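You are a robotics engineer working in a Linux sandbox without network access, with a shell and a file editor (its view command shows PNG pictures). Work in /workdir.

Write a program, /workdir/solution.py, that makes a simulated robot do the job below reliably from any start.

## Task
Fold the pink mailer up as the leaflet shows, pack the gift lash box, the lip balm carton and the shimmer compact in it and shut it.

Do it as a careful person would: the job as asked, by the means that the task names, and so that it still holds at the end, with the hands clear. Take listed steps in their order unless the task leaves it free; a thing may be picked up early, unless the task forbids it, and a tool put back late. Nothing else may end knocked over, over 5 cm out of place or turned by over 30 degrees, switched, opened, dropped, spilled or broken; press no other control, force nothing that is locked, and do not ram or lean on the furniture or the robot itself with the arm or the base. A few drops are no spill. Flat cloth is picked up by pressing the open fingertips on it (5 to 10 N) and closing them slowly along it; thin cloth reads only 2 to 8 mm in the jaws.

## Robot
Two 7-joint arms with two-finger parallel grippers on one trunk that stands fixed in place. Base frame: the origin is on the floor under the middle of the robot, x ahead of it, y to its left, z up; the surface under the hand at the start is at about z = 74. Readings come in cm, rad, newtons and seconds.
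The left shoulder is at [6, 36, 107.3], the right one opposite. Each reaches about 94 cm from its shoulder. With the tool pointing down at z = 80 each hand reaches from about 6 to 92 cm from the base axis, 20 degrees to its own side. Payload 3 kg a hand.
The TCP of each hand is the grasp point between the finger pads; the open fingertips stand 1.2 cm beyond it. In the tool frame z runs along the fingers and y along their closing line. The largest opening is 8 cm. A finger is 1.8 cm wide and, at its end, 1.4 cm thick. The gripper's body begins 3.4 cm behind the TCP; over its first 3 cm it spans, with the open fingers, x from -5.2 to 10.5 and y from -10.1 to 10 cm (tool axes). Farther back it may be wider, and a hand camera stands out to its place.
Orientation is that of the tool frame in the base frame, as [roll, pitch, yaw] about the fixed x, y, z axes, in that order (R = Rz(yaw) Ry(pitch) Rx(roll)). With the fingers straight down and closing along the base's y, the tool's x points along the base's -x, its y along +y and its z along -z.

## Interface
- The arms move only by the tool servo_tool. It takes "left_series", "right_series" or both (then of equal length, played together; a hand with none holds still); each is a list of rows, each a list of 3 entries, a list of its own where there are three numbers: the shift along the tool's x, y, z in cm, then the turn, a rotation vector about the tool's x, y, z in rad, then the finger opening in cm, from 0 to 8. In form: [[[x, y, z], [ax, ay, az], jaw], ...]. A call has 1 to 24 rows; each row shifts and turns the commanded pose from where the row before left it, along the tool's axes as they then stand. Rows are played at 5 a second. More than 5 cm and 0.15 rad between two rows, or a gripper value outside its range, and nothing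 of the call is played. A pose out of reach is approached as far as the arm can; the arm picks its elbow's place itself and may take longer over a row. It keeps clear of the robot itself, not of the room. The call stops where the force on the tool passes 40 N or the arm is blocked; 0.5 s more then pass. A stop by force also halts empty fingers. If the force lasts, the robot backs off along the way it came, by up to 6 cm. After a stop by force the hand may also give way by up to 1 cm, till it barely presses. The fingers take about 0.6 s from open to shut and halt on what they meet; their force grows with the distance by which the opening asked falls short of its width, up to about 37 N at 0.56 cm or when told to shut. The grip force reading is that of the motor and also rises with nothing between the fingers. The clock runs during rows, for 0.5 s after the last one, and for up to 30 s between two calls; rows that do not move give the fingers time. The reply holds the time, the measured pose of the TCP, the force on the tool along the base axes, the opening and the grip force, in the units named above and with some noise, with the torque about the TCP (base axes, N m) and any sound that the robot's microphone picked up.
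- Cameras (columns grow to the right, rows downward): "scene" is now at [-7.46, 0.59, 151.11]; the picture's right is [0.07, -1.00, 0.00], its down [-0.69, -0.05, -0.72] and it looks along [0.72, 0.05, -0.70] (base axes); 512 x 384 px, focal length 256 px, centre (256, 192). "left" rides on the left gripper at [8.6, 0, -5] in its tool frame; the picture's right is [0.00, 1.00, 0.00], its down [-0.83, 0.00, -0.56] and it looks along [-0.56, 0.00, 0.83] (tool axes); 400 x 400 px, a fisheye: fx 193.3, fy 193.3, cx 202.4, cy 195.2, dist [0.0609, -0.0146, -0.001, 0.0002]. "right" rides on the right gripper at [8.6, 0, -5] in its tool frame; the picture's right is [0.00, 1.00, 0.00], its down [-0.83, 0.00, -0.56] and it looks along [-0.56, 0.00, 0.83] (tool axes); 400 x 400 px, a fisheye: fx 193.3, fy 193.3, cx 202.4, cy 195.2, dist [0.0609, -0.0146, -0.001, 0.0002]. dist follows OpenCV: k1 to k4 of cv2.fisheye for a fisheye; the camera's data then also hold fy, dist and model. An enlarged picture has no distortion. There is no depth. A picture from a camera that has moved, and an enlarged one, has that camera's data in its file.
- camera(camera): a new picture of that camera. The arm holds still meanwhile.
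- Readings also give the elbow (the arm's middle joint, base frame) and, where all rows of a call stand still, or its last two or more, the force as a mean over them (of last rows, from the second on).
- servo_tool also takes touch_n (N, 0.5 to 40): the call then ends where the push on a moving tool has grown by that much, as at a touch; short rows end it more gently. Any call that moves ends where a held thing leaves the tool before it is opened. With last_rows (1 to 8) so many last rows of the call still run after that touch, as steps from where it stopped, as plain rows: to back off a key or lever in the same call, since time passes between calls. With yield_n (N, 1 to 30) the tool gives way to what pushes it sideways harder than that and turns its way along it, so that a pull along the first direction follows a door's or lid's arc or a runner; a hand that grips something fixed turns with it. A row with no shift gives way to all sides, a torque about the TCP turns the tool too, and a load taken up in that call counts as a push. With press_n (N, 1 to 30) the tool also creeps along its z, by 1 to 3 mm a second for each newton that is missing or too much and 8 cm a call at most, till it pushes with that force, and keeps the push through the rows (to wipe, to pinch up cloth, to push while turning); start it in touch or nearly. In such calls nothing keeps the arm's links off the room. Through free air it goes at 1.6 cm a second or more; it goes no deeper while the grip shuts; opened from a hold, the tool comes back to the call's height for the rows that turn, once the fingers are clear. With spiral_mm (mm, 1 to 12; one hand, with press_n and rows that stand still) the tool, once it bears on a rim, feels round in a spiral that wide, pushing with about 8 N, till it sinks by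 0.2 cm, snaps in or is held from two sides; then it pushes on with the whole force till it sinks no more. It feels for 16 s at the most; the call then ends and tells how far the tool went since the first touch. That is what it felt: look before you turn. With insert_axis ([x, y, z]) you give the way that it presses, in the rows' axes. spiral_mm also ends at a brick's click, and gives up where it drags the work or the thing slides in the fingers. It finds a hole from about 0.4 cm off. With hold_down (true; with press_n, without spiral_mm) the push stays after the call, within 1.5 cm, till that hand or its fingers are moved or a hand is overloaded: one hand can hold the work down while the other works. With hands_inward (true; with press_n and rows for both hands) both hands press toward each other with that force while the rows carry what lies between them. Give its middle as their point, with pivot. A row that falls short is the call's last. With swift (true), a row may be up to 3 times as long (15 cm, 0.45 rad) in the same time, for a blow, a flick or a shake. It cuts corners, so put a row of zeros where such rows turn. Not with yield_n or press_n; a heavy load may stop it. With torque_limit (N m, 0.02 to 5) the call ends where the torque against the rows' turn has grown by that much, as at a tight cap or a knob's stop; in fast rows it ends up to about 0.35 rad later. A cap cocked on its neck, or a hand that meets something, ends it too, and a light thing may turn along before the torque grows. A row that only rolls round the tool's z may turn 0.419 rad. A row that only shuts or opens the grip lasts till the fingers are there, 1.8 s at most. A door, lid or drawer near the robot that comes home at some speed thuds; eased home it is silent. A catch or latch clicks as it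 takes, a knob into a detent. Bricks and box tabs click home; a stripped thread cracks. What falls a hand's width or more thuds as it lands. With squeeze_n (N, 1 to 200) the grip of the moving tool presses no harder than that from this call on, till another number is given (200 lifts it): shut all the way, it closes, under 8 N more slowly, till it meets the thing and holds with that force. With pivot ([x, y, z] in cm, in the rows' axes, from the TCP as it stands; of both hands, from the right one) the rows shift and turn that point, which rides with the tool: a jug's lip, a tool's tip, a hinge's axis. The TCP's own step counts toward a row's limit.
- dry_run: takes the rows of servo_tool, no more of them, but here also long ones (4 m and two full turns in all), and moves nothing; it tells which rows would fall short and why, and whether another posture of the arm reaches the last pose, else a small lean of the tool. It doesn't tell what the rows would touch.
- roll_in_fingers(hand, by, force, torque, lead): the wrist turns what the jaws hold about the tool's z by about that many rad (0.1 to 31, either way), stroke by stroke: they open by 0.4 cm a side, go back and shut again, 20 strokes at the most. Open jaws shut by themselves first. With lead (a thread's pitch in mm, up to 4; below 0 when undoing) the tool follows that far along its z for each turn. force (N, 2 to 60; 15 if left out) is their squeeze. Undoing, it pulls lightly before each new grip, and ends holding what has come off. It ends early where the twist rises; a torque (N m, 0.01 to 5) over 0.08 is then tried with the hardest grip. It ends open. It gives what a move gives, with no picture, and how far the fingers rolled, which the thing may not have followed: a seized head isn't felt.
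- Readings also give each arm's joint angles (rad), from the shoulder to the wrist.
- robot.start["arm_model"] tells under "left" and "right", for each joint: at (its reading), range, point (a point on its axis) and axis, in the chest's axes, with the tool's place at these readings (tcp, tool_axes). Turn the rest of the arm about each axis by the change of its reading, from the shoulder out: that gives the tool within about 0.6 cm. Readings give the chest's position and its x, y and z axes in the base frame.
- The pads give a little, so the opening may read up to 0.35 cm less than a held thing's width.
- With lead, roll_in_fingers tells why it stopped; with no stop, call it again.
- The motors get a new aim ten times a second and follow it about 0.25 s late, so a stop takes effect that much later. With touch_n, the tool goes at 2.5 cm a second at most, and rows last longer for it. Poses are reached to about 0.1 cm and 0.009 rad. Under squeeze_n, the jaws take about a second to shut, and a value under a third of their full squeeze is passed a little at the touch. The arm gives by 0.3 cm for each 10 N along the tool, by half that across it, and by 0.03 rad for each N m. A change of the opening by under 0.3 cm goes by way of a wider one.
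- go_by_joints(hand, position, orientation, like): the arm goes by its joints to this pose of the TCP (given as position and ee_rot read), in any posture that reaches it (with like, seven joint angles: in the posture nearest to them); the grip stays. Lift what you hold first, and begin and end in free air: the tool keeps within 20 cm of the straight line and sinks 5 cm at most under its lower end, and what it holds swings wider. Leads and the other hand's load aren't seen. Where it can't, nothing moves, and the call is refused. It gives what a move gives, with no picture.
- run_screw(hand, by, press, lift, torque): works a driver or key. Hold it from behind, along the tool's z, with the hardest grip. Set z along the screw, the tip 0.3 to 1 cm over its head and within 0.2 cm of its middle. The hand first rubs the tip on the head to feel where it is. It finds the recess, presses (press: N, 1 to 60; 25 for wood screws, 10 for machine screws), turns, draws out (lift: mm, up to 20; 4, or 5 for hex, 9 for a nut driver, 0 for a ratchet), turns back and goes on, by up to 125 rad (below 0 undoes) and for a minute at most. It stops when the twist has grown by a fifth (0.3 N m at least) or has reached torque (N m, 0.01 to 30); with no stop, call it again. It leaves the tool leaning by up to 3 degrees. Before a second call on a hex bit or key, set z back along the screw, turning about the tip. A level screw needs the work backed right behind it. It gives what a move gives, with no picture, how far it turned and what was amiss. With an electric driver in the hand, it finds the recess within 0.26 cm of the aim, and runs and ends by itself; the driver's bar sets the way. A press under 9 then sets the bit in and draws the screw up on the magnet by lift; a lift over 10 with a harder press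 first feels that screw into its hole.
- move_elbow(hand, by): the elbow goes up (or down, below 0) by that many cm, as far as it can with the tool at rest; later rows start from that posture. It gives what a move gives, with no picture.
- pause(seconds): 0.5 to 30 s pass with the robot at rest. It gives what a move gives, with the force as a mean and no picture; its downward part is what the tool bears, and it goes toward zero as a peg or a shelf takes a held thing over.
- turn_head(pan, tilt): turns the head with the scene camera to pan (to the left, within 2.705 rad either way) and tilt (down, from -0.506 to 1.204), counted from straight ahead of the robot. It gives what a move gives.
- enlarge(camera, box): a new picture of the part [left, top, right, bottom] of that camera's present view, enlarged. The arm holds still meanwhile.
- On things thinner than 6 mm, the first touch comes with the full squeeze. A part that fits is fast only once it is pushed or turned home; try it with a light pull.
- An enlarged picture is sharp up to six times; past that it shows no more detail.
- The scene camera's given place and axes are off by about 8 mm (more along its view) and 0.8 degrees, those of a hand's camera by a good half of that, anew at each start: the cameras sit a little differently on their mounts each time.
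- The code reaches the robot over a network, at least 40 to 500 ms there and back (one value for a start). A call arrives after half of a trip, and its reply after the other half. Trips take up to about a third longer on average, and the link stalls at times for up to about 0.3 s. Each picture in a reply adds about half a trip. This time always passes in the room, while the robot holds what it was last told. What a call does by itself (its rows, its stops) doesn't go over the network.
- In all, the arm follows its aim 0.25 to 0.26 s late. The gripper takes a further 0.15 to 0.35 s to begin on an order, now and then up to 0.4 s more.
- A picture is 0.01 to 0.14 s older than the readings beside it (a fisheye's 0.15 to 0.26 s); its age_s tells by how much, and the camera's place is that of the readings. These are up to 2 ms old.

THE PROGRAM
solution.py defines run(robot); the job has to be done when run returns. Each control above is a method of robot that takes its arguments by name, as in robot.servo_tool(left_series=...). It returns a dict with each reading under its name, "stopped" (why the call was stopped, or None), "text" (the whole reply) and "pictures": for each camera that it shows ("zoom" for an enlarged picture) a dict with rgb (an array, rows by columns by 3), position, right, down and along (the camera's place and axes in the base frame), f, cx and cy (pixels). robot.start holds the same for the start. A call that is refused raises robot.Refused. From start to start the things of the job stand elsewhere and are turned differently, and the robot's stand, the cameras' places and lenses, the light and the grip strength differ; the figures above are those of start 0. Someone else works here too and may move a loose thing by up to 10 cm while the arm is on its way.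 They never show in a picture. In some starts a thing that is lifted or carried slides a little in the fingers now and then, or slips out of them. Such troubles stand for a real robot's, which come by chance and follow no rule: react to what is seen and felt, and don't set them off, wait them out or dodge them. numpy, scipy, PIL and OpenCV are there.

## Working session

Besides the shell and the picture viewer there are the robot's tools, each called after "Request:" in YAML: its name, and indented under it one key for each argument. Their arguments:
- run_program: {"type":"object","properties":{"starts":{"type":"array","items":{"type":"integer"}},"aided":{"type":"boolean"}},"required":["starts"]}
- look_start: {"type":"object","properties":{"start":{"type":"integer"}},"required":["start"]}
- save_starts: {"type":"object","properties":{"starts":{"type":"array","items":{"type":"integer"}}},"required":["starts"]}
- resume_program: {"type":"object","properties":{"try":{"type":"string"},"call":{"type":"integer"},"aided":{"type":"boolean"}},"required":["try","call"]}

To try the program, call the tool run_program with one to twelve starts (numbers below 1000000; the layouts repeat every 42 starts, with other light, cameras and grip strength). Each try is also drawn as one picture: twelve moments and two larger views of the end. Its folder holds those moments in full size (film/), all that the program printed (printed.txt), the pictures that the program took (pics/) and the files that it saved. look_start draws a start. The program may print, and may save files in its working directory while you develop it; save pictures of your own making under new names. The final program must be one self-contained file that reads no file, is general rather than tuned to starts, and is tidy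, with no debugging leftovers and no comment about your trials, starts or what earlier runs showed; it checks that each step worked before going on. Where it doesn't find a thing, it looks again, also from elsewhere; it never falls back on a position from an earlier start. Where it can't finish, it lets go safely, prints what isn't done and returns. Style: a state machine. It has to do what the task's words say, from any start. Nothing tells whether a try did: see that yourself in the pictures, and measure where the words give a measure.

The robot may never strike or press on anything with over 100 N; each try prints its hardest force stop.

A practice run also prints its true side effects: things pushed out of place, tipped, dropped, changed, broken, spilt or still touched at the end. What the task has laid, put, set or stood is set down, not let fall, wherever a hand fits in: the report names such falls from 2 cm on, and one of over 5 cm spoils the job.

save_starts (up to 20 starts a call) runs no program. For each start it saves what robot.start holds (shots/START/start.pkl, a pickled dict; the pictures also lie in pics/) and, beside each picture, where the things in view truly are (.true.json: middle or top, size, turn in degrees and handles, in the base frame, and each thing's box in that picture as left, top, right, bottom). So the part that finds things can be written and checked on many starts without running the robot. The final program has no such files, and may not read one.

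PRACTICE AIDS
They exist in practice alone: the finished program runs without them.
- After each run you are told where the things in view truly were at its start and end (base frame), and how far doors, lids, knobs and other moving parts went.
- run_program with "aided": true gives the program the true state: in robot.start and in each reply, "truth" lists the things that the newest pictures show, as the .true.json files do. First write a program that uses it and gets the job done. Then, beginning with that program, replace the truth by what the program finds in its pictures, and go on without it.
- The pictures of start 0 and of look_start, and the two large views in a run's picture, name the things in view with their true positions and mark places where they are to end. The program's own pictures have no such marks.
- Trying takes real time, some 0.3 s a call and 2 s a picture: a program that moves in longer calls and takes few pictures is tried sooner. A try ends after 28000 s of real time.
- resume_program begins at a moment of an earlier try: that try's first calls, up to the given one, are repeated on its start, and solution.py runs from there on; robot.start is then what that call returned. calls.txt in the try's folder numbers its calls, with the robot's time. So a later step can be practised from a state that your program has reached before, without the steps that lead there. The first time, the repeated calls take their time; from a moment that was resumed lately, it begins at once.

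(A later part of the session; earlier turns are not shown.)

```bash
cd /workdir; sed -n 296,330p src/g_job.py; cat src/h_run.py; cat src/d_arms.py
```

```text
            self.withdraw(side)
        self.expect({'back': 90, 'lid': 1, 'left back ear': -35, 'right back ear': -35})
        self.look(angles('back', 45, 110), *[angles(f'{hand} back ear', -60, 10) for hand in HAND.values()])
        require(self.fold('back') > 82, 'the back wall does not stay up')

    def start_back(self):
        """The right hand tips the blank up, the left one gets under the wing, and the back crease is broken."""
        arms = self.arms
        self.take_front(1, 3, 58)
        frame, grasp = self.frame, self.grasp

        def tipped(angle):
            return Pose(grasp.turned(frame.point(0, 30.8, 0), frame.along(1, 0, 0), -angle).position, grasp.axes, 0)

        arms.go(-1, under_wing(frame, 19, 12, 45), under_wing(frame, 18, 1.2, 45))
        arms.go(1, *map(tipped, np.linspace(0, 22, 6)))
        arms.go(-1, under_wing(frame, 13.2, 1.2, 45), step=1.2)
        parts = np.linspace(0, 1, 13)[1:]
        arms.move({-1: [under_wing(frame, 13.2 - 1.7 * part, 1.2 + 4.6 * part, 45 + 41 * part) for part in parts],
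                   1: [tipped(22 * (1 - part)) for part in parts]})
        require(arms.width(1) > 0.1, 'the mailer slipped from the fingers')
        arms.grip(1, 6)
        self.holder = None
        arms.go(1, arms.aims[1].backed(10), amid_floor(frame).raised(11))
        arms.rest_on(1, amid_floor(frame), 15)
        arms.go(-1, *[behind_wing(frame, angle) for angle in [*range(32, 86, 4), 70, 55, 42, 30]])
        arms.go(1, arms.aims[1].raised(1.2), step=0.4)
        arms.go(1, arms.aims[1].raised(9))

    def look_at_ears(self, side):
        """The smaller of the folds of this side's ears."""
        self.look(*ear_shapes(side))
        return min(self.fold(f'{HAND[side]} {end} ear') for end in ('front', 'back'))

    def fold_ears(self, side):


# ---------------------------------------------------------------- the state machine

TRIES = 4


class State(enum.Enum):
    SURVEY = 'find the mailer'
    FRONT_WALL = 'fold up the front wall'
    BACK_WALL = 'fold up the back wall'
    LEFT_EARS = 'fold in the left ears'
    RIGHT_EARS = 'fold in the right ears'
    RIGHT_SIDE = 'roll in the right side'
    LEFT_SIDE = 'roll in the left side'
    LASH_BOX = 'pack the gift lash box'
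    BALM = 'pack the lip balm carton'
    COMPACT = 'pack the shimmer compact'
    TUCK = 'fold the tuck flap'
    RIGHT_WING = 'fold the right wing'
    LEFT_WING = 'fold the left wing'
    LID = 'shut the lid'
    RECOVER = 'let go and look again'
    FINISH = 'take the hands away'
    END = 'end'


def run(robot):
    job = Job(robot)
    machine = {  # state: (its action, the action's arguments, the state that follows if it works)
        State.SURVEY: (job.survey, (), State.FRONT_WALL),
        State.FRONT_WALL: (job.fold_front, (), State.BACK_WALL),
        State.BACK_WALL: (job.fold_back, (), State.LEFT_EARS),
        State.LEFT_EARS: (job.fold_ears, (-1,), State.RIGHT_EARS),
        State.RIGHT_EARS: (job.fold_ears, (1,), State.RIGHT_SIDE),
        State.RIGHT_SIDE: (job.fold_side, (1,), State.LEFT_SIDE),
        State.LEFT_SIDE: (job.fold_side, (-1,), State.LASH_BOX),
        State.LASH_BOX: (job.pack, (GIFTS[0],), State.BALM),
        State.BALM: (job.pack, (GIFTS[1],), State.COMPACT),
        State.COMPACT: (job.pack, (GIFTS[2],), State.TUCK),
        State.TUCK: (job.fold_tuck, (), State.RIGHT_WING),
        State.RIGHT_WING: (job.fold_wing, (1,), State.LEFT_WING),
        State.LEFT_WING: (job.fold_wing, (-1,), State.LID),
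        State.LID: (job.shut, (), State.FINISH),
        State.RECOVER: (job.recover, (), None),
        State.FINISH: (job.free_hands, (), State.END),
    }
    to_do = [state for state in machine if state not in (State.RECOVER, State.FINISH)]
    state, failures = State.SURVEY, 0
    while state is not State.END:
        action, arguments, following = machine[state]
        try:
            action(*arguments)
        except (Trouble, robot.Refused) as trouble:
            print(f'Could not {state.value}: {trouble}.')
            failures += 1
            state = State.RECOVER if failures < TRIES and to_do else State.FINISH if failures < TRIES + 2 else State.END
        else:
            if state in to_do:
                to_do.remove(state)
                failures = 0
            state = following or to_do[0]
    print('Not done: ' + ', '.join(state.value for state in to_do) + '.' if to_do else 'The mailer is packed and shut.')

# ---------------------------------------------------------------- the arms

class Pose:
    """A hand's grasp point, tool axes and opening."""

    BODY = np.array([(0, y, -6.8, 3.6) for y in (-7.5, -3.7, 0, 3.7, 7.5)] + [(0, 0, z, 5.3) for z in (-14, -21, -28)]
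                    + [(-3.6, 0, z, 2.1) for z in (-6.3, -9, -11.5)] + [(5.5, 0, -5.2, 2), (8.8, 0, -5, 2.2)])

    def __init__(self, position, axes, jaw):
        self.position, self.axes, self.jaw = np.asarray(position, float), axes, float(jaw)

    @classmethod
    def by_tip(cls, point, axes, jaw=0.0, x=0.0, y=0.0):
        """The pose that has the point (x, y) of the fingertips' plane at this place."""
        return cls(point - axes @ vec(x, y, 1.2), axes, jaw)

    @classmethod
    def from_parts(cls, parts, jaw):
        return cls(parts[:3], turn_by(parts[3:6]) @ turn(UP, parts[6]) @ FINGERS_DOWN, jaw)

    def parts(self, side):
        """Place, lean and heading; the heading is counted so that the last joint stays in its range."""
        axis = np.cross(self.axes[:, 2], UP)
        lean = unit(axis) * np.degrees(np.arctan2(np.linalg.norm(axis), -self.axes[2, 2]))
        level = turn_by(-lean) @ self.axes @ FINGERS_DOWN
        middle = bearing(side, self.wrist()) + side * ramp(np.linalg.norm(lean), (40, 55), (30, 0))
        return np.r_[self.position, lean, middle + wrap(np.degrees(np.arctan2(level[1, 0], level[0, 0])) - middle)]

    def tip(self, x=0.0, y=0.0):
        return self.position + self.axes @ vec(x, y, 1.2)

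    def wrist(self):
        return self.position - 20.7 * self.axes[:, 2]

    def stretch(self, side):
        return np.linalg.norm(self.wrist() - SHOULDER[side])

    def shifted(self, offset):
        return Pose(self.position + offset, self.axes, self.jaw)

    def raised(self, height):
        return self.shifted(height * UP)

    def backed(self, distance):
        return self.shifted(-distance * self.axes[:, 2])

    def opened(self, jaw):
        return Pose(self.position, self.axes, jaw)

    def turned(self, point, axis, angle):
        rotation = turn(axis, angle)
        return Pose(point + rotation @ (self.position - point), rotation @ self.axes, self.jaw)

    def carried(self, start, end):
        """The pose that is to the second frame what this one is to the first."""
        return Pose(end.to_base(start.to_local(self.position)), end.axes @ start.axes.T @ self.axes, self.jaw)

    def balls(self):
        """The hand's shape, as centres and radii."""
        fingers = [(0, way * (self.jaw / 2 + out), z, radius)
                   for way in (-1, 1) for out, z, radius in ((0.7, 0.2, 1.1), (1.3, -2, 1.6))]
        balls = np.vstack([self.BODY, fingers])
        return np.c_[balls[:, :3] @ self.axes.T + self.position, balls[:, 3]]


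class Arms:
    """Both arms, moved through poses; keeps the newest readings and the pose that each hand was last sent to."""

    def __init__(self, robot):
        self.robot, self.readings, self.clicks = robot, robot.start, 0
        self.aims = {side: self.pose(side).opened(min(8, self.width(side))) for side in HAND}

    def call(self, control, **arguments):
        reply = getattr(self.robot, control)(**arguments)
        if 'left_position' in reply:
            self.readings = reply
        self.clicks += sum(line.count('click') for line in reply['text'].splitlines() if line.startswith('heard'))
        return reply

    def read(self, side, name):
        return np.array(self.readings[f'{HAND[side]}_{name}'], float)

    def pose(self, side):
        return Pose(self.read(side, 'position'), Rotation.from_euler('xyz', self.read(side, 'ee_rot')).as_matrix(),
                    self.width(side))

    def width(self, side):
        return float(self.read(side, 'width'))

    def force(self, side):
        return self.read(side, 'contact_force')

    def balls(self):
        """The shape of both hands and forearms."""
        forearms = [np.linspace([*self.pose(side).backed(28).position, 7], [*self.read(side, 'elbow'), 8], 6)
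                    for side in HAND]
        return np.vstack(forearms + [self.pose(side).balls() for side in HAND])

    def wait(self, seconds):
        self.call('pause', seconds=seconds)

    def go(self, side, *poses, **options):
        self.move({side: poses}, **options)

    def grip(self, side, jaw, **options):
        self.go(side, self.aims[side].opened(jaw), **options)

    def move(self, paths, step=3.0, **options):
        """Takes the hands through their poses, in time with each other."""
        series, last = {side: [] for side in paths}, self.aims
        for poses in zip(*paths.values()):
            goals = dict(zip(paths, poses))
            ends = {side: (last[side].parts(side), goals[side].parts(side)) for side in paths}
            size = max(max(np.linalg.norm(end[:3] - start[:3]) / step, np.linalg.norm(end[3:] - start[3:]) / 6.3)
                       for start, end in ends.values())
            for side, (start, end) in ends.items():
                series[side] += [Pose.from_parts(parts, goals[side].jaw)
                                 for parts in np.linspace(start, end, max(1, int(np.ceil(size - 1e-6))) + 1)[1:]]
            last = goals
        while any(series.values()):
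            done = self.play({side: poses[:24] for side, poses in series.items()}, options)
            series = {side: poses[done:] for side, poses in series.items()}
        for side in paths:
            if self.adrift(side, 0.35):
                self.play({side: [self.aims[side]] * 2}, {})
            miss = np.linalg.norm(self.pose(side).position - last[side].position)
            if self.adrift(side, 0.35):
                self.aims[side] = self.pose(side).opened(last[side].jaw)
            if miss > 2.5:
                raise Trouble(f'the {HAND[side]} hand fell {miss:.0f} cm short')

    def adrift(self, side, distance):
        """Whether the hand is this far from its aim though nothing pushes it."""
        return (np.linalg.norm(self.pose(side).position - self.aims[side].position) > distance
                and np.linalg.norm(self.force(side)) < 2.8)

    def play(self, series, options):
        """Sends one call's rows; gives the number of them that ran."""
        rows = {f'{HAND[side]}_series': [
            [((end.position - start.position) @ start.axes).tolist(),
             Rotation.from_matrix(start.axes.T @ end.axes).as_rotvec().tolist(), end.jaw]
            for start, end in zip([self.aims[side], *poses], poses)] for side, poses in series.items()}
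        stopped = self.call('servo_tool', **rows, **options)['stopped']
        wanted = self.aims | {side: poses[-1] for side, poses in series.items()}
        self.aims = {side: self.pose(side).opened(aim.jaw) if stopped else aim for side, aim in wanted.items()}
        if not stopped:
            return 24
        if 'left the tool' not in stopped:
            raise Stopped(stopped)
        for side in HAND.keys() - series.keys():
            self.go(side, wanted[side])
        row = re.search(r'row (\d+)', stopped)
        return min(max(1, int(row[1]) - 1), 24) if row else 24

    def feel(self, side, pose, step=0.15):
        """Goes slowly to the pose, or only as far as the first touch."""
        with contextlib.suppress(Stopped):
            self.go(side, pose, step=step, touch_n=5)

    def bear(self, side, push):
        """Adjusts a hand that rests on something till it presses straight down this hard."""
        outward = turn(UP, bearing(side, self.aims[side].position))[:, 0]
        for _ in range(5):
            excess = self.force(side) - push * UP
            if abs(excess[2]) < 3 and np.hypot(*excess[:2]) < 4:
                return
            change = np.clip(excess / (40, 40, 22), -0.6, 0.5)
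            self.go(side, self.aims[side].shifted(change + 0.3 * change[2] * outward), step=0.25)
        if self.force(side)[2] < push / 2:
            raise Trouble(f'the {HAND[side]} hand finds nothing to press on')

    def rest_on(self, side, pose, push):
        """Lowers the fingertips onto the card at this pose and presses."""
        self.go(side, pose.raised(0.8))
        self.go(side, pose.raised(-0.3), step=0.25)
        self.bear(side, push)

    def set_elbow(self, side, swing=0):
        """Gives an upright hand's arm its plain posture, or one with the elbow swung outward."""
        aim = self.aims[side]
        facing = side * np.radians(bearing(side, aim.position))
        like = (vec(facing, 0.1, 0, 2.4, 0, 0.65, facing - side * np.radians(aim.parts(side)[6]))
                + swing / 50 * vec(1.3, -0.95, -1.35, 0.25, -1.05, 0.4, 0.72))
        if abs(self.read(side, 'joint angles') - like)[[0, 2, 4]].max() > 0.27:
            self.call('go_by_joints', hand=HAND[side], position=aim.position.tolist(), like=like.tolist(),
                      orientation=Rotation.from_matrix(aim.axes).as_euler('xyz').tolist())
```

```bash
cd /workdir; cat src/e_poses.py src/f_plan.py
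```

```text
# ---------------------------------------------------------------- where the hands go

HELD = 88
RIDGE = 6.56


def leaning(frame, camera, right=0.0, back=0.0):
    """Tool axes with the camera's side turned this way in the frame and the wrist leaning right and back."""
    return turn_by(frame.along(-back, right, 0)) @ turn(UP, frame.yaw + camera + 180) @ FINGERS_DOWN


def from_side(frame, side, lean, forward=0.0):
    """Tool axes with the fingers pointing in from one side, the camera on top and the wrist swung forward."""
    return turn(UP, -side * forward) @ leaning(frame, 90 + 90 * side, right=side * lean)


def against(point, normal, axes, jaw=0.0, finger=None):
    """Fingertips pushing along the normal on the card through this point; only one, if a direction names it."""
    local = normal @ axes
    corner = vec(0.87 * np.clip(8 * local[0], -1, 1), (1.4 if finger is None else 0.7) * np.clip(3 * local[1], -1, 1), 0)
    across = 0 if finger is None else np.sign(axes[:, 1] @ finger) * (jaw / 2 + 0.7)
    return Pose.by_tip(point - normal * (CARD / 2 + local @ corner), axes, jaw, y=across)


def aside(side):
    return Pose(vec(38, -51 * side, 103), FINGERS_DOWN, 8)


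def lookout(frame, side):
    """Beside the mailer and clear of it, with the hand's camera on it."""
    square = Frame(frame.x, frame.y, -90)
    return Pose.by_tip(square.point(25 * side, -5, 16), leaning(square, 30 * side - 90), 8)


def on_floor(frame, side, x):
    """This hand holding the floor down, its wrist leaning toward the lid and toward its own side."""
    swing = -side * np.clip(60 + side * wrap(frame.yaw + 90), 0, 40)
    return Pose.by_tip(frame.point(x, 3 - abs(swing) / 50, CARD + 0.5), leaning(frame.moved(0, 0, swing), 90, back=35), 8)


def at_edge(frame, x, finger, out, up, roll=0.0, swing=0.0, pry=0.0):
    """Open jaws at the front wall's edge, one finger's corner this far out from the crease and up from the table."""
    axes = turn(frame.along(1, 0, 0), pry) @ turn(UP, swing) @ leaning(frame, -90, right=-roll)
    return Pose.by_tip(frame.point(x + 2.4 * finger, -6.4 - out, up), axes, 2, -0.87, -2.4 * finger)


def round_front(frame, side, x, angle, jaw=0.0):
    """Jaws round the front wall, which stands at this angle."""
    return Pose.by_tip(frame.point(x, -6.4 - 3.6 * cos(angle), CARD / 2 + 3.6 * sin(angle)),
                       leaning(frame, 90 - 90 * side, back=angle - 90), jaw)


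def under_wing(frame, x, z, lean):
    return Pose.by_tip(frame.point(-x, 20.2, z), from_side(frame, -1, lean))


def behind_wing(frame, angle, radius=13.8):
    """The left fingers swinging the lid, and with it the back wall, by the left wing."""
    thickness = 0.87 * abs(cos(angle)) + 1.4 * abs(sin(angle)) + CARD / 2
    tip = frame.point(-11.5, 6.4 + radius * cos(angle) + thickness * sin(angle),
                      CARD / 2 + radius * sin(angle) - thickness * cos(angle))
    return Pose.by_tip(tip, from_side(frame, -1, ramp(angle, (90, 140), (86, 76)),
                                      -18 * sin(angle) * ramp(angle, (35, 70), (0, 1))))


def amid_floor(frame):
    return Pose.by_tip(frame.point(1, -0.5, 1.2), leaning(frame, -90), 8)


def on_right_flap(frame):
    return Pose.by_tip(frame.point(20.5, 0, CARD + 0.12), leaning(frame, 0, right=8), 8)


def on_back(frame, angle):
    """The right fingertips pressing the back wall over toward the floor."""
    return against(frame.point(3, 6.4 + 5.7 * cos(angle), CARD / 2 + 5.7 * sin(angle)),
                   frame.along(0, -sin(angle), cos(angle)), leaning(frame, 90), 8)


def on_ear(frame, side, end, wall, angle, axes, height, radius, **jaws):
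    """Pushing the ear of the front wall (end -1) or the back wall (end +1) inward."""
    up, inward = frame.along(0, end * cos(wall), sin(wall)), frame.along(0, -end * sin(wall), cos(wall))
    outward = frame.along(side, 0, 0)
    point = frame.point(10 * side, 6.4 * end, CARD / 2) + height * up
    return against(point + radius * (outward * cos(angle) + inward * sin(angle)),
                   inward * cos(angle) - outward * sin(angle), axes, **jaws)


def on_front_ear(frame, side, angle):
    return on_ear(frame, side, -1, HELD, angle, from_side(frame, side, 70), 4.4, ramp(angle, (30, 130), (4.2, 3.3)),
                  jaw=8, finger=frame.along(0, 1, 0))


def behind_back_ear(frame, side, wall, angle):
    """Level fingers that pass under the wing and bring the back ear forward."""
    behind = min(angle, 0)
    return on_ear(frame, side, 1, wall, max(angle, 0), from_side(frame, side, 75), 4.4, 4.6).shifted(
        5.9 * frame.along(side * (cos(behind) - 1), -sin(behind), 0))


def on_back_ear(frame, side, wall, angle):
    axes = leaning(frame, -90, right=side * ramp(angle, (90, 140), (12, 20)), back=-28)
    return on_ear(frame, side, 1, wall, angle, axes, ramp(angle, (90, 130), (4.0, 4.6)),
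                  ramp(angle, (30, 110), (4.4, 3.5)), jaw=8, finger=frame.along(-side, 0, 0))


def inner_wall_point(outer, top, radius):
    """Out from the side's crease and up, a point of the inner wall; top is the fold of both creases at the ridge."""
    way = vec(cos(outer + top), sin(outer + top))
    return (vec(0, CARD / 2) + 6.3 * vec(cos(outer), sin(outer)) + 0.68 * vec(cos(outer + top / 2), sin(outer + top / 2))
            + radius * way + CARD / 2 * vec(way[1], -way[0]))


def under_flap(frame, side, x, z):
    return Pose.by_tip(frame.point(side * x, -3.5, z), from_side(frame, side, 55))


def on_flap(frame, side, outer, top):
    out, up = inner_wall_point(outer, top, 4.0)
    normal = frame.along(-side * sin(outer + top), 0, cos(outer + top))
    return against(frame.point(side * (10.33 + out), -3.5, up) + CARD / 2 * normal, normal,
                   from_side(frame, side, ramp(outer, (12, 35, 70), (55, 72, 78)), ramp(outer, (30, 80), (0, 15))))


def astride(frame, side, outer, top, radius, lean, gap=None):
    """One finger on the inner wall; with a gap, the other one stands that far outside the upright outer wall."""
    out, up = (inner_wall_point(outer, top, radius)
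               + vec(sin(outer + top), -cos(outer + top)) * 1.4 * max(0, sin(outer + top + lean)))
    jaw = 5.6 if gap is None else (CARD / 2 + gap - out) / cos(lean)
    return Pose.by_tip(frame.point(side * (10.33 + out), -1, up), leaning(frame, -90, right=side * lean), jaw,
                       y=side * jaw / 2)


def on_outer(frame, side, outer):
    """Wide jaws over a side that is half rolled in, the outer finger bringing the outer wall upright."""
    return Pose.by_tip(frame.point(side * (10.5 + 4.6 * cos(outer)), -1, CARD / 2 + 4.6 * sin(outer)),
                       leaning(frame, -90, right=side * 26), 8, y=-side * 4)


def round_ridge(frame, side, width, z, jaw=None):
    """Upright jaws round both walls of a side, centred for walls this wide."""
    return Pose.by_tip(frame.point(side * (10.47 - max(width, 0.96) / 2), -1, z), leaning(frame, -90),
                       width if jaw is None else jaw)


def round_gift(gift, frame, z):
    """The right hand's open jaws round a gift, leaning no more than it takes to reach it and least across the jaws."""
    facing, jaw = bearing(1, frame.origin), gift.width + 2.4
    upright = turn(UP, facing if gift.round else facing + wrap(frame.yaw + 90 - facing, 180)) @ FINGERS_DOWN
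    pose = min((Pose.by_tip(frame.point(0, 0, BOARD), upright @ turn_by(vec(across, along, 0)), jaw)
                for across in range(-14, 15, 2) for along in range(-24, 25, 3)),
               key=lambda pose: max(pose.stretch(1) - 78.7, 0) + 4 * abs(pose.axes[2, 1]) + abs(pose.axes[2, 0]))
    return pose.raised(z + (jaw / 2 + 1.4) * abs(pose.axes[2, 1]))


def over_slot(frame, x, z):
    return Pose.by_tip(frame.point(x, 0, z), leaning(frame, -90, right=-2.4 * x if abs(x) < 9 else 0))


def lid_point(frame, x, lid, radius):
    """A point of the lid, which leans this far forward from upright."""
    return frame.point(x, 6.89 - radius * sin(lid), 6.42 + radius * cos(lid))


def round_tuck(frame, lid, angle, jaw, x=5.8):
    fold = turn(frame.along(1, 0, 0), lid + angle)
    return Pose.by_tip(lid_point(frame, 0, lid, 12.46) + fold @ frame.along(x, 0, 3.2), fold @ from_side(frame, 1, 70), jaw)


def on_wing(frame, side, lid, angle):
    return against(lid_point(frame, 9.22 * side, lid, 6) + 3.4 * frame.along(side * cos(angle), -sin(angle), 0),
                   frame.along(-side * sin(angle), -cos(angle), 0), from_side(frame, side, 88))


def round_wing(frame, side, lid, x, ahead, jaw):
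    """Level jaws round the lid and its wing, the front finger this far ahead of the lid."""
    return Pose.by_tip(lid_point(frame, side * x, lid, 6) + frame.along(0, jaw / 2 - ahead, 0),
                       from_side(frame, side, 88), jaw)


def on_ridge(frame, z, x=10.05):
    """The right fingers lying on the right side's ridge."""
    return Pose.by_tip(frame.point(x, -0.5, RIDGE + z), from_side(frame, 1, 80), 7, x=-0.87)


def on_tuck(frame, lid, tuck, lean, slack):
    """The left hand's front finger drawing the lid down by its tuck flap."""
    slope = lid + tuck
    tip = (lid_point(frame, 3.5, lid, 12.46) + 2.9 * frame.along(0, -sin(slope), cos(slope)) + frame.along(0, slack, 0)
           + (CARD / 2 + 1.4 * max(0, cos(slope - lean))) * frame.along(0, cos(slope), sin(slope)))
    return Pose.by_tip(tip, leaning(frame, 180, back=-lean), 4, y=-2)


def on_lid(frame, lid, lean, jaw):
    """The left hand's back finger on top of the lid."""
    tip = lid_point(frame, 3.5, lid, 9.2) + CARD / 2 * frame.along(0, cos(lid), sin(lid))
    return Pose.by_tip(tip, leaning(frame, 180, back=-lean), jaw, y=jaw / 2)

# ---------------------------------------------------------------- finding room on the table

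STRETCH = 75.5


class Footprint:
    """The room that the mailer and the hands at work on it take up, wherever on the table it is put."""

    CELL, HALF = 0.5, 80

    def __init__(self, frame, outlines, poses, table):
        self.obstacles, self.gaps = table.obstacles(), {}
        self.wrists = [(side, frame.to_local(pose.wrist())) for side, pose in poses]
        balls = np.vstack([pose.balls() for _, pose in poses])
        for height in self.obstacles:
            taken, top = np.zeros([round(2 * self.HALF / self.CELL)] * 2, np.uint8), TABLE + height + 0.5
            for outline in outlines:
                if outline[:, 2].min() < top:
                    cv2.fillConvexPoly(taken, self.cells(frame.to_local(outline)), 1)
            for ball in balls[balls[:, 2] - balls[:, 3] < top]:
                radius = np.sqrt(ball[3] ** 2 - max(ball[2] - top, 0) ** 2)
                cv2.circle(taken, self.cells(frame.to_local(ball[:3])).tolist(), round(radius / self.CELL), 1, -1)
            outside, inside = (cv2.distanceTransform(area, cv2.DIST_L2, 3) for area in (1 - taken, taken))
            self.gaps[height] = self.CELL * (outside - inside) + (0.9 if height < TALL else 0)

    def cells(self, points):
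        return np.int32(np.clip(points[..., :2] + self.HALF, 0, 2 * self.HALF - 1) / self.CELL + 0.5)

    def clearance(self, frame):
        cells = {height: self.cells(frame.to_local(points)) for height, points in self.obstacles.items()}
        return min(self.gaps[height][at[:, 1], at[:, 0]].min(initial=50) for height, at in cells.items())

    def stretch(self, frame):
        return max(np.linalg.norm(frame.to_base(wrist) - SHOULDER[side]) for side, wrist in self.wrists)

    def strain(self, frame):
        """Zero where the work has room and is within reach, and the larger the less that is so."""
        return max(2.5 - self.clearance(frame), 0) ** 2 + max(self.stretch(frame) - STRETCH, 0) ** 2


def choose_place(mailer, poses, wish, table):
    """Where the mailer should stand, square to the robot and near the wished place, for work with these poses."""
    footprint = Footprint(mailer.frame, mailer.outlines(), poses, table)

    def cost(frame):
        return (2 * footprint.strain(frame) + 5 * max(table.edge + 9 - frame.x, 0) ** 2
                + 0.1 * (frame.x - wish[0]) ** 2 + 0.02 * (frame.y - wish[1]) ** 2 + 0.06 * wrap(frame.yaw + 90) ** 2)

    best = min((Frame(x, y, yaw) for x in range(40, 62) for y in range(8, 44) for yaw in (-98, -90, -82)), key=cost)
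    return mailer.frame if cost(mailer.frame) < cost(best) + 1.2 else best


def plan_route(mailer, side, grasp, goal, table):
    """Frames through which one hand drags the mailer to its goal, round whatever stands on the table."""
    start = mailer.frame
    footprint = Footprint(start, mailer.outlines(), [(side, grasp)], table)

    def route(via, spacing):
        return [first.toward(second, part) for first, second in ((start, via), (via, goal))
                for part in np.linspace(0, 1, int(first.gap(second, 20) / spacing) + 2)[1:]]

    def cost(via):
        frames = route(via, 4.0)
        return 0.05 * (start.gap(via) + via.gap(goal)) + np.max(
            [footprint.strain(frame) + max(table.edge + 7.5 - frame.x, 0) ** 2 for frame in frames]) + sum(
            max(1 - footprint.clearance(frame), 0) for frame in frames)

    middle = start.toward(goal, 0.5)
    vias = [Frame(middle.x + x, middle.y + y, start.toward(goal, part).yaw)
            for x in range(-12, 13, 4) for y in range(-12, 13, 4) for part in (0, 0.5, 1)]
    return route(min(vias, key=cost), 2.0)


def choose_x(frame, work, wish, table):
    """Where along the front wall a hand has most room for some work; work(x) gives the poses."""
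    return min((-6, -4.4, -2, 0, 2, 3, 4.4, 6),
               key=lambda x: Footprint(frame, [], work(x), table).strain(frame) + 0.02 * (x - wish) ** 2)


def front_wall_work(frame, side, x):
    return [(side, at_edge(frame, x, 1, 7, 0)), (side, at_edge(frame, x, -1, 6, 0.6, 6, -5, 16)),
            (side, at_edge(frame, x, -1, 0, 4.85)), (-side, on_floor(frame, -side, -0.4 * x))]


def back_wall_work(frame):
    return [(-1, under_wing(frame, 18, 1.2, 45)), (-1, under_wing(frame, 13, 1.2, 45)), (-1, behind_wing(frame, 32)),
            (-1, behind_wing(frame, 150)), (1, round_front(frame, 1, 3, 58)), (1, amid_floor(frame)),
            (1, on_right_flap(frame)), (1, on_back(frame, 158))]


def ear_work(frame, side):
    return [(-side, round_front(frame, -side, -6 * side, HELD))] + [(side, pose) for pose in (
        [on_front_ear(frame, side, angle) for angle in (-14, 30, 72, 158)]
        + [behind_back_ear(frame, side, 80, angle) for angle in (-60, -30, 0, 38, 72)]
        + [behind_back_ear(frame, side, 90, -60).shifted(frame.along(6 * side, 0, 3)), on_back_ear(frame, side, 90, 149)])]


def side_work(frame, side):
    return [(-side, round_front(frame, -side, -6 * side, HELD)), (side, under_flap(frame, side, 26.5, 1.6)),
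            (side, under_flap(frame, side, 21.8, 1.6)), (side, round_ridge(frame, side, 1, 2))] + [
        (side, on_flap(frame, side, angle, 8)) for angle in (14, 25, 40)]


def lid_work(frame):
    return [(1, over_slot(frame, -5, 2.2)), (1, round_front(frame, 1, 5, HELD)), (1, on_ridge(frame, -0.5)),
            (1, round_wing(frame, 1, 0, 19, 3, 4)), (-1, on_tuck(frame, -4, 30, 0, 0))]
```

```bash
cd /workdir; cat src/a_base.py src/c_table.py; cat lg.sh; cat dev/debug.py
```

```text
"""Folds a roll-end mailer from its flat blank, packs three gifts in it and shuts it.

Lengths are in cm and angles in degrees. The mailer's own frame has its origin under the middle of
the floor panel, X along the long side, Y toward the lid and Z up. A side is +1 (the mailer's right,
worked by the right hand) or -1 (its left, worked by the left hand).
"""
import contextlib
import enum
import itertools
import re

import cv2
import numpy as np
from scipy.ndimage import map_coordinates
from scipy.optimize import least_squares
from scipy.spatial.transform import Rotation

TABLE = 74.0
CARD = 0.28
HAND = {1: 'right', -1: 'left'}
SHOULDER = {side: np.array([6.0, -36.0 * side, 107.3]) for side in HAND}
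UP = np.array([0.0, 0.0, 1.0])
FINGERS_DOWN = np.diag([-1.0, 1.0, -1.0])


class Trouble(Exception):
    """A step did not go as it should."""


class Stopped(Trouble):
    """A move ended early because a hand met something."""


# ---------------------------------------------------------------- geometry

def vec(*values):
    return np.array(values, float)


def cos(angle):
    return np.cos(np.radians(angle))


def sin(angle):
    return np.sin(np.radians(angle))


def wrap(angle, period=360):
    return (angle + period / 2) % period - period / 2


def ramp(x, xs, ys):
    return float(np.interp(x, xs, ys))


def unit(v):
    return v / np.maximum(np.linalg.norm(v, axis=-1, keepdims=True), 1e-9)


def turn(axis, angle):
    """Rotation matrix about a unit axis."""
    x, y, z = axis
    cross = np.array([[0, -z, y], [z, 0, -x], [-y, x, 0]], float)
    return np.eye(3) + sin(angle) * cross + (1 - cos(angle)) * cross @ cross


def turn_by(rotation_vector):
    return turn(unit(rotation_vector), np.linalg.norm(rotation_vector))


def bearing(side, point):
    """Direction in which a point lies from a shoulder."""
    offset = point[:2] - SHOULDER[side][:2]
    return np.degrees(np.arctan2(offset[1], offset[0]))


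class Frame:
    """An upright frame on the table."""

    def __init__(self, x, y, yaw):
        self.x, self.y, self.yaw = float(x), float(y), float(yaw)
        self.origin = vec(x, y, TABLE)
        self.axes = turn(UP, yaw)

    def point(self, x, y, z):
        return self.origin + self.axes @ vec(x, y, z)

    def along(self, x, y, z):
        return self.axes @ vec(x, y, z)

    def to_base(self, points):
        return points @ self.axes.T + self.origin

    def to_local(self, points):
        return (points - self.origin) @ self.axes

    def moved(self, x, y, yaw=0):
        return Frame(*self.point(x, y, 0)[:2], self.yaw + yaw)

    def toward(self, other, part):
        return Frame(*(self.origin + (other.origin - self.origin) * part)[:2],
                     self.yaw + wrap(other.yaw - self.yaw) * part)

    def gap(self, other, radius=12):
        """How far points within the radius lie apart between the two frames."""
        return np.linalg.norm(other.origin - self.origin) + radius * abs(np.radians(wrap(other.yaw - self.yaw)))


# ---------------------------------------------------------------- the mailer's shape

class Panel:
    """A convex piece of card, given by its outline in the flat blank and by the crease it hangs on."""

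    def __init__(self, parent, pivot, axis, outline):
        self.parent, self.pivot, self.axis = parent, vec(*pivot, CARD / 2), vec(*axis, 0)
        self.outline = np.array(outline, float)
        ends = np.roll(self.outline, -1, axis=0)
        self.normals = unit((ends - self.outline)[:, ::-1] * (1, -1))
        self.normals *= np.sign(((self.outline - self.outline.mean(0)) * self.normals).sum(1))[:, None]
        self.limits = (self.outline * self.normals).sum(1)
        rim, outward = [], []
        for start, end, normal in zip(self.outline, ends, self.normals):
            count = max(1, round(np.linalg.norm(end - start) / 0.6))
            rim += [start + (end - start) * (k + 0.5) / count for k in range(count)]
            outward += [normal] * count
        self.rim = np.c_[rim, np.full(len(rim), CARD / 2)]
        self.outward = np.c_[outward, np.zeros(len(rim))]
        self.cut = None

    def covers(self, points, margin=0.0):
        return (points[:, :2] @ self.normals.T <= self.limits + margin).all(1)


def rectangle(x0, x1, y0, y1):
    return [(x0, y0), (x1, y0), (x1, y1), (x0, y1)]


def make_panels():
    tuck = [(8.75, 25.16), (8.75, 28.8), (8.42, 29.8), (7.72, 30.52), (6.7, 30.85)]
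    ear = [(10, 6.7), (10, 12.5), (13.6, 12.25), (16, 10.9), (16, 7.05), (15.6, 6.7)]
    wing = [(9.22, 12.9), (11, 13.55), (12.3, 14.75), (13.5, 16.3), (14.6, 18.3), (14.6, 22.62), (9.22, 24.53)]
    panels = {
        'floor': Panel(None, (0, 0), (1, 0), rectangle(-10.33, 10.33, -6.4, 6.4)),
        'front': Panel('floor', (0, -6.4), (-1, 0), rectangle(-10, 10, -12.7, -6.4)),
        'back': Panel('floor', (0, 6.4), (1, 0), rectangle(-10, 10, 6.4, 12.7)),
        'lid': Panel('back', (0, 12.7), (1, 0), rectangle(-9.22, 9.22, 12.7, 25.16)),
        'tuck': Panel('lid', (0, 25.16), (1, 0), tuck + [(-x, y) for x, y in tuck[::-1]]),
    }
    for side, hand in HAND.items():
        for name, parent, hinge, outline in (
                ('front ear', 'front', 10, [(x, -y) for x, y in ear]),
                ('back ear', 'back', 10, ear),
                ('outer', 'floor', 10.33, rectangle(10.33, 16.63, -6.55, 6.55)),
                ('ridge', f'{hand} outer', 16.63, rectangle(16.63, 17.31, -6.2, 6.2)),
                ('inner', f'{hand} ridge', 17.31, [(17.31, -6.13), (23.44, -5.83), (23.44, 5.83), (17.31, 6.13)]),
                ('wing', 'lid', 9.22, wing)):
            panels[f'{hand} {name}'] = Panel(parent, (side * hinge, 0), (0, -side),
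                                             [(side * x, y) for x, y in outline])
    for name, panel in panels.items():
        x, y = abs(panel.rim[:, 0]), panel.rim[:, 1]
        notch, tabs = np.hypot(x, y + 12.7) < 1.5, (x > 23.3) & (abs(abs(y) - 3.3) < 1.4)
        plain = ~notch & ~tabs & ((abs(y) > 7.1) | ('ear' not in name))
        panel.rim, panel.outward = panel.rim[plain], panel.outward[plain]
        beyond = panel.rim + 0.08 * panel.outward
        panel.cut = ~np.any([other.covers(beyond) for other in panels.values() if other is not panel], axis=0)
    return panels


PANELS = make_panels()


class Mailer:
    """Where the mailer stands and how far each crease is folded."""

    def __init__(self, frame, folds=None):
        self.frame, self.folds = frame, dict.fromkeys(PANELS, 0.0) | (folds or {})

    def but(self, folds=None, frame=None):
        return Mailer(frame or self.frame, self.folds | (folds or {}))

    def placements(self):
        """For each panel, the rotation and shift from the flat blank to the base frame."""
        placed = {None: (self.frame.axes, self.frame.origin)}
        for name, panel in PANELS.items():
            rotation, shift = placed[panel.parent]
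            if self.folds[name]:
                fold = turn(panel.axis, self.folds[name])
                rotation, shift = rotation @ fold, rotation @ (panel.pivot - fold @ panel.pivot) + shift
            placed[name] = rotation, shift
        del placed[None]
        return placed

    def outlines(self):
        return [np.c_[PANELS[name].outline, np.zeros(len(PANELS[name].outline))] @ rotation.T + shift
                for name, (rotation, shift) in self.placements().items()]


def family(name):
    """A panel and all that hang on it."""
    return [name] + [member for child, panel in PANELS.items() if panel.parent == name for member in family(child)]


# ---------------------------------------------------------------- the gifts and the table

BOARD = 0.6
TALL = 27.0


class Gift:
    """One of the things to pack: its colour, its outline (x across the jaws) and its place in the mailer."""

    HEIGHT = 1.6

    def __init__(self, name, colour, width, length, slot):
        self.name, self.colour, self.width, self.slot, self.round = name, colour, width, slot, length is None
        outline = ([(width / 2 * cos(a), width / 2 * sin(a)) for a in range(0, 360, 15)] if self.round
                   else rectangle(-width / 2, width / 2, -length / 2, length / 2))
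        self.corners = np.array([(x, y, z) for x, y in outline for z in (0, self.HEIGHT)])
        self.area = cv2.contourArea(np.float32(outline))

    def mask(self, view):
        low, high, vivid = self.colour
        hue, saturation, value = cv2.split(cv2.cvtColor(cv2.GaussianBlur(view.rgb, (0, 0), 0.8), cv2.COLOR_RGB2HSV))
        return np.float32((hue > low) & (hue < high) & (saturation > vivid) & (value > 28))

    def find(self, view, centre, half, base=TABLE + BOARD):
        """The frame of the gift, which lies about at this height; None if it is not seen."""
        step = 0.1 if max(half) < 20 else 0.25
        mask, places = view.from_above(self.mask(view), centre, half, base + self.HEIGHT, step)
        mask = cv2.morphologyEx(np.uint8(mask > 0.5), cv2.MORPH_OPEN, np.ones((round(0.2 / step) | 1,) * 2))
        mask = cv2.morphologyEx(mask, cv2.MORPH_CLOSE, np.ones((round(1.5 / step) | 1,) * 2))
        eye, found = view.pose()[0], []
        for contour in cv2.findContours(mask, cv2.RETR_EXTERNAL, cv2.CHAIN_APPROX_SIMPLE)[0]:
            hull = cv2.convexHull(contour)
            if 0.45 < cv2.contourArea(hull) * step ** 2 / self.area < 2.6:
                line = cv2.polylines(np.zeros_like(mask), [hull], True, 1)
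                rim = places[line > 0, :2][::max(1, int(line.sum()) // 120)]
                found += [self.fit(rim, eye, base, yaw) for yaw in ((0,) if self.round else (0, 45, 90, 135))]
        frame, miss = min(found, key=lambda fit: fit[1], default=(None, np.inf))
        return frame if miss < 0.45 else None

    def fit(self, rim, eye, base, yaw):
        def misses(values):
            corners = Frame(*values).to_base(self.corners) + (base - TABLE) * UP
            shadow = eye + (corners - eye) * (base + self.HEIGHT - eye[2]) / (corners[:, 2:] - eye[2])
            hull = shadow[cv2.convexHull(np.float32(shadow[:, :2]), returnPoints=False)[:, 0], :2]
            normals = unit((np.roll(hull, -1, axis=0) - hull)[:, ::-1] * (1, -1))
            return ((rim[:, None] - hull) * normals).sum(2).max(1) + 0.04

        result = least_squares(misses, [*rim.mean(0), yaw], loss='soft_l1', f_scale=0.1, x_scale=(1, 1, 15),
                               max_nfev=25)
        return Frame(*result.x), np.abs(result.fun).mean()

    def lies_in(self, frame, view):
        """Whether the view shows the gift inside the mailer."""
        mask, places = view.from_above(self.mask(view), frame.origin[:2], (12, 12), TABLE + CARD + self.HEIGHT, 0.2)
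        inside = (abs(frame.to_local(places)[..., :2]) < (9.5, 6.5)).all(-1)
        return mask[inside].sum() * 0.2 ** 2 > 0.25 * self.area


GIFTS = [Gift('gift lash box', (245, 305, 0.3), 4.5, 8.5, -5.1),
         Gift('lip balm carton', (150, 200, 0.3), 4.5, 6.0, 5.1),
         Gift('shimmer compact', (24, 60, 0.42), 5.0, None, 0.0)]


class Table:
    """The table's front edge and what stands on it: the gifts, the low board under them and the tall leaflet."""

    def __init__(self, view, gift_view, mailer):
        rgb, places = view.from_above(view.rgb, (64, 8), (44, 54), TABLE, 0.5)
        red, green, blue = cv2.split(cv2.GaussianBlur(rgb, (0, 0), 1.0))
        local = mailer.frame.to_local(places.reshape(-1, 3))
        blank = np.any([panel.covers(local, 0.8) for panel in PANELS.values()], axis=0).reshape(red.shape)
        tint = np.hypot(red - green, green - blue) / (green + 10)
        level = np.median(green[(tint < 0.04) & ~blank])
        bare = (tint < 0.055) & (green > 0.55 * level)
        top = (bare | blank)[:, abs(places[0, :, 1] - 15) < 40].mean(1) > 0.6
        self.edge = places[np.convolve(top, np.ones(8), 'valid').argmax(), 0, 0]
        self.gifts = {}
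        self.find_gifts(gift_view, GIFTS)
        taken = np.uint8(~bare & ~blank & (places[..., 0] > self.edge + 1.5))
        points = places[cv2.morphologyEx(taken, cv2.MORPH_OPEN, np.ones((3, 3))) > 0][::3]
        points = points[view.shows(view.project(points)) & ~view.behind_arms(points)]
        low = (points[:, 1] < -30) | (points[:, 0] < 68)
        for frame in self.gifts.values():
            low |= np.linalg.norm(points - frame.origin, axis=1) < 12
        self.low, self.tall = points[low], points[~low]

    def find_gifts(self, view, gifts):
        """Notes where the view shows these gifts; gives those that it does show."""
        depth = (98 - self.edge) / 2
        found = {gift: gift.find(view, (self.edge + depth, -5), (depth, 56)) for gift in gifts}
        self.gifts.update({gift: frame for gift, frame in found.items() if frame})
        return [gift for gift in gifts if found[gift]]

    def obstacles(self):
        """For each height, the places that are taken up to it."""
        spots = [frame.to_base(np.linspace(first, second, 5)) for gift, frame in self.gifts.items()
                 for first, second in itertools.combinations(gift.corners[::6 if gift.round else 2], 2)]
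        return {BOARD: self.low, BOARD + Gift.HEIGHT: np.vstack(spots or [self.low[:0]]), TALL: self.tall}
#!/bin/bash
# ./lg.sh RUN [width] : brief logs of all starts of a run
cd /workdir; for d in runs/$1_*; do echo "--- $d"; grep -v '^ *$' $d/printed.txt | grep -v '^\. ' | cut -c1-${2:-170}; done

# ======== debug layer (never in the final program)
import pickle, traceback, time as _time
np.set_printoptions(precision=2, suppress=True, linewidth=200)
OVERRIDE = @OVERRIDE@
MAXFAIL = @MAXFAIL@
STOP = @STOP@
TN = {'front wall': 'front', 'back wall': 'back', 'lid': 'lid', 'tuck flap': 'tuck'}
for _h in ('left', 'right'):
    TN.update({f'{_h} front ear': f'{_h} front ear', f'{_h} back ear': f'{_h} back ear', f'{_h} outer wall': f'{_h} outer',
               f'{_h} wall top': f'{_h} ridge', f'{_h} inner wall': f'{_h} inner', f'{_h} lid wing': f'{_h} wing'})
PIV = {'back wall': (0, 6.4), 'front wall': (0, -6.4), 'left outer wall': (-10.33, 0), 'right outer wall': (10.33, 0)}
RESUME = @RESUME@
RESUME = RESUME and pickle.loads(__import__('base64').b64decode(RESUME))
class D: done = 0; T = {}; fresh = {}; n = 0; looks = 0; views = None; fails = 0; job = None
def sh(name): return ''.join(w[0] for w in name.split()) if ' ' in name else 'LID' if name == 'lid' else name[:2]
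def fr(f): return f'({f.x:.1f},{f.y:.1f},{f.yaw:.1f})'
_call = Arms.call
def call(self, control, **k):
    D.n += 1; r = _call(self, control, **k)
    if 'left_position' in r:
        with open('joints.txt', 'a') as f: print(D.n, *[round(float(v), 3) for h in ('left', 'right') for n in ('joint angles', 'contact_force') for v in r[f'{h}_{n}']], file=f)
    D.text = r['text']
    t = r.get('truth')
    if t and r.get('pictures'):
        for x in (t.get('things', []) if isinstance(t, dict) else t): D.T[x['name']] = x; D.fresh[x['name']] = x
    for l in r['text'].splitlines():
        if l.startswith('heard'): print(f'  #{D.n}', l[:80])
    if r.get('stopped') and 'as much as was asked' not in r['stopped']: print(f'  #{D.n} STOP', r['stopped'][:110])
    return r
Arms.call = call
_move = Arms.move
def move(self, paths, step=3.0, **o):
    import sys
    f = sys._getframe(1)
    while f.f_code.co_name in ('go', 'grip', 'move', 'feel'): f = f.f_back
    try: _move(self, paths, step, **o)
    finally:
        for s in paths:
            p = self.pose(s); g = paths[s][-1]; e = p.position - g.position; F = self.force(s)
            a = np.degrees(Rotation.from_matrix(p.axes.T @ g.axes).magnitude())
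            if np.linalg.norm(e) > 1.3 and np.linalg.norm(F) < 6 and 'touch_n' not in o: print('   text:', *[l[:200] for l in D.text.splitlines() if not l.startswith(('left_', 'right_', 'time', 'chest', 'head', 'truth'))][:4])
            hot = np.linalg.norm(F) > 33 or (np.linalg.norm(F) < 6 and (np.linalg.norm(e) > 0.45 or a > 2.5) and 'touch_n' not in o)
            print(('!' if hot else '.') + f' #{D.n} {f.f_code.co_name}:{f.f_lineno} {HAND[s][0]} e{e} {a:.0f}d F{np.round(F)} w{self.width(s):.2f}/{float(self.read(s, "finger_force")):.0f}'
                  + (f' q{np.round(self.read(s, "joint angles"), 1)}' if hot else ''))
Arms.move = move
def true_mailer(m):
    T = D.fresh
    if 'pink mailer' not in T: return None, {}
    c = T['pink mailer']; A = [(0, 0)]; B = [c['centre'][:2]]; yaw = c['yaw']
    for n, x in T.items():
        if n[12:] in PIV: A.append(PIV[n[12:]]); B.append(x['pivot'][:2])
    A = np.array(A, float); B = np.array(B); a = A - A.mean(0); b = B - B.mean(0)
    if len(A) > 2: yaw += np.clip(wrap(np.degrees(np.arctan2((a[:, 0] * b[:, 1] - a[:, 1] * b[:, 0]).sum(), (a * b).sum())) - yaw), -.5, .5)
    folds = {TN[n[12:]]: x['now'] for n, x in T.items() if n[12:] in TN and 'now' in x}
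    return Frame(*(B.mean(0) - turn(UP, yaw)[:2, :2] @ A.mean(0)), yaw), folds
_round = Eyes.round_mailer
def round_mailer(self, m):
    D.fresh = {}; D.views = _round(self, m); return D.views
Eyes.round_mailer = round_mailer
_follow = follow_mailer
def follow_mailer(mailer, views, doubts, loose, cameras=()):
    import sys
    if len(views) == 1: return _follow(mailer, views, doubts, loose, cameras)
    f = sys._getframe(2); G, folds = true_mailer(mailer); D.looks += 1; mounts = {k: v.copy() for k, v in views[0].mounts.items()}
    pickle.dump(dict(views=[(v.picture, v.camera, v.arms) for v in views], mounts=mounts, frame=(mailer.frame.x, mailer.frame.y, mailer.frame.yaw),
                     folds=mailer.folds, doubts=doubts, loose=loose, cameras=cameras, true=G and (G.x, G.y, G.yaw), true_folds=folds, things=dict(D.fresh),
                     where=f.f_code.co_name, call=D.n), open(f'look{D.looks:02d}.pkl', 'wb'))
    t = _time.process_time()
    m = _follow(mailer, views, doubts, loose, cameras)
    out = f'L{D.looks} #{D.n} t{D.job.arms.readings["time_s"]:.0f} {f.f_code.co_name} a{agreement(m, views):.2f} {_time.process_time() - t:.0f}s '
    dn = [n for c in doubts for n in c[0]]
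    if G:
        out += f'{fr(G)} err{np.r_[G.to_local(m.frame.origin)[:2], wrap(m.frame.yaw - G.yaw)]} '
        out += ' '.join(f'{sh(n)}={a:.0f}' + (f'({m.folds[n]:.0f})' if abs(m.folds[n] - a) > 4 else '') for n, a in folds.items() if abs(m.folds[n] - a) > 4 or n in ('front', 'back', 'lid') or n in dn) + ' |' + ' '.join(f'{sh(n)}~{m.folds[n]:.0f}' for n in dn if n not in folds)
        if OVERRIDE:
            m = m.but({n: a for n, a in folds.items() if abs(m.folds[n] - a) > 5 and (n in loose or abs(a) > 8) and not (n == 'front' and D.job.holder)}, G if G.gap(m.frame) > 0.5 else None)
    else: out += fr(m.frame) + ' ' + ' '.join(f'{sh(n)}={a:.0f}' for n, a in m.folds.items() if abs(a) > 2)
    print(out); return m
class Halt(Exception): pass
def _wrap(name):
    old = getattr(Job, name)
    def new(self, *a):
        D.job = self
        if RESUME and D.done < RESUME['done']:
            if not D.done: load_state(self, RESUME)
            D.done += 1; return
        top = __import__('sys')._getframe(1).f_code.co_name == 'run' and name != 'recover'
        print(f'== {name} {[getattr(x, "name", x) for x in a]} #{D.n} t{self.arms.readings["time_s"]:.0f}')
        if name == STOP: raise Halt()
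        try: r = old(self, *a)
        except Trouble as e:
            D.fails += 1
            if D.fails >= MAXFAIL:
                print('TROUBLE', e); self.eyes.round_mailer(self.mailer) if self.mailer else None; G, folds = true_mailer(None)
                print('   true', G and fr(G), ' '.join(f'{sh(n)}={x:.0f}' for n, x in folds.items() if abs(x) > 2)); raise Halt()
            raise
        if name == 'survey':
            G, _ = true_mailer(None)
            print('   survey', fr(self.frame), G and np.r_[G.to_local(self.frame.origin)[:2], wrap(self.frame.yaw - G.yaw)], 'edge', self.table.edge, *[fr(f) for f in self.table.gifts.values()])
        if name == 'pack' and a[0].name in D.T: x = D.T[a[0].name]; print('   lies', self.frame.to_local(np.array(x['centre'])), x['yaw'])
        D.done += top
        pickle.dump({k: v for k, v in dump_state(self).items()}, open(f'state{D.n}.pkl', 'wb'))
        return r
    setattr(Job, name, new)
def dump_state(j):
    tf = lambda f: (f.x, f.y, f.yaw)
    return dict(done=D.done, frame=tf(j.frame), folds=j.mailer.folds, mounts=j.eyes.mounts, holder=j.holder, grasp=j.grasp and (j.grasp.position, j.grasp.axes), latched=j.latched,
                unpacked=[GIFTS.index(g) for g in j.unpacked], edge=j.table.edge, low=j.table.low, tall=j.table.tall, gifts={GIFTS.index(g): tf(f) for g, f in j.table.gifts.items()},
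                aims={s: (p.position, p.axes, p.jaw) for s, p in j.arms.aims.items()}) if j.table else {}
def load_state(j, s):
    j.mailer = Mailer(Frame(*s['frame']), s['folds']); j.eyes.mounts.update(s['mounts']); j.holder = s['holder']; j.latched = s['latched']
    j.grasp = s['grasp'] and Pose(*s['grasp'], 0); j.unpacked = [GIFTS[i] for i in s['unpacked']]
    t = j.table = Table.__new__(Table); t.edge, t.low, t.tall = s['edge'], s['low'], s['tall']; t.gifts = {GIFTS[i]: Frame(*f) for i, f in s['gifts'].items()}
    j.arms.aims = {k: Pose(*v) for k, v in s['aims'].items()}; j.eyes.overview = j.eyes.view('scene')
for _n in ('survey', 'fold_front', 'fold_back', 'fold_ears', 'fold_side', 'pack', 'fold_tuck', 'fold_wing', 'shut', 'recover'): _wrap(_n)
_run = run
def run(robot):
    try: _run(robot)
    except Halt: print('HALT')
    except Exception: print(traceback.format_exc())
    for _ in range(40): print(' ' * 100)
```

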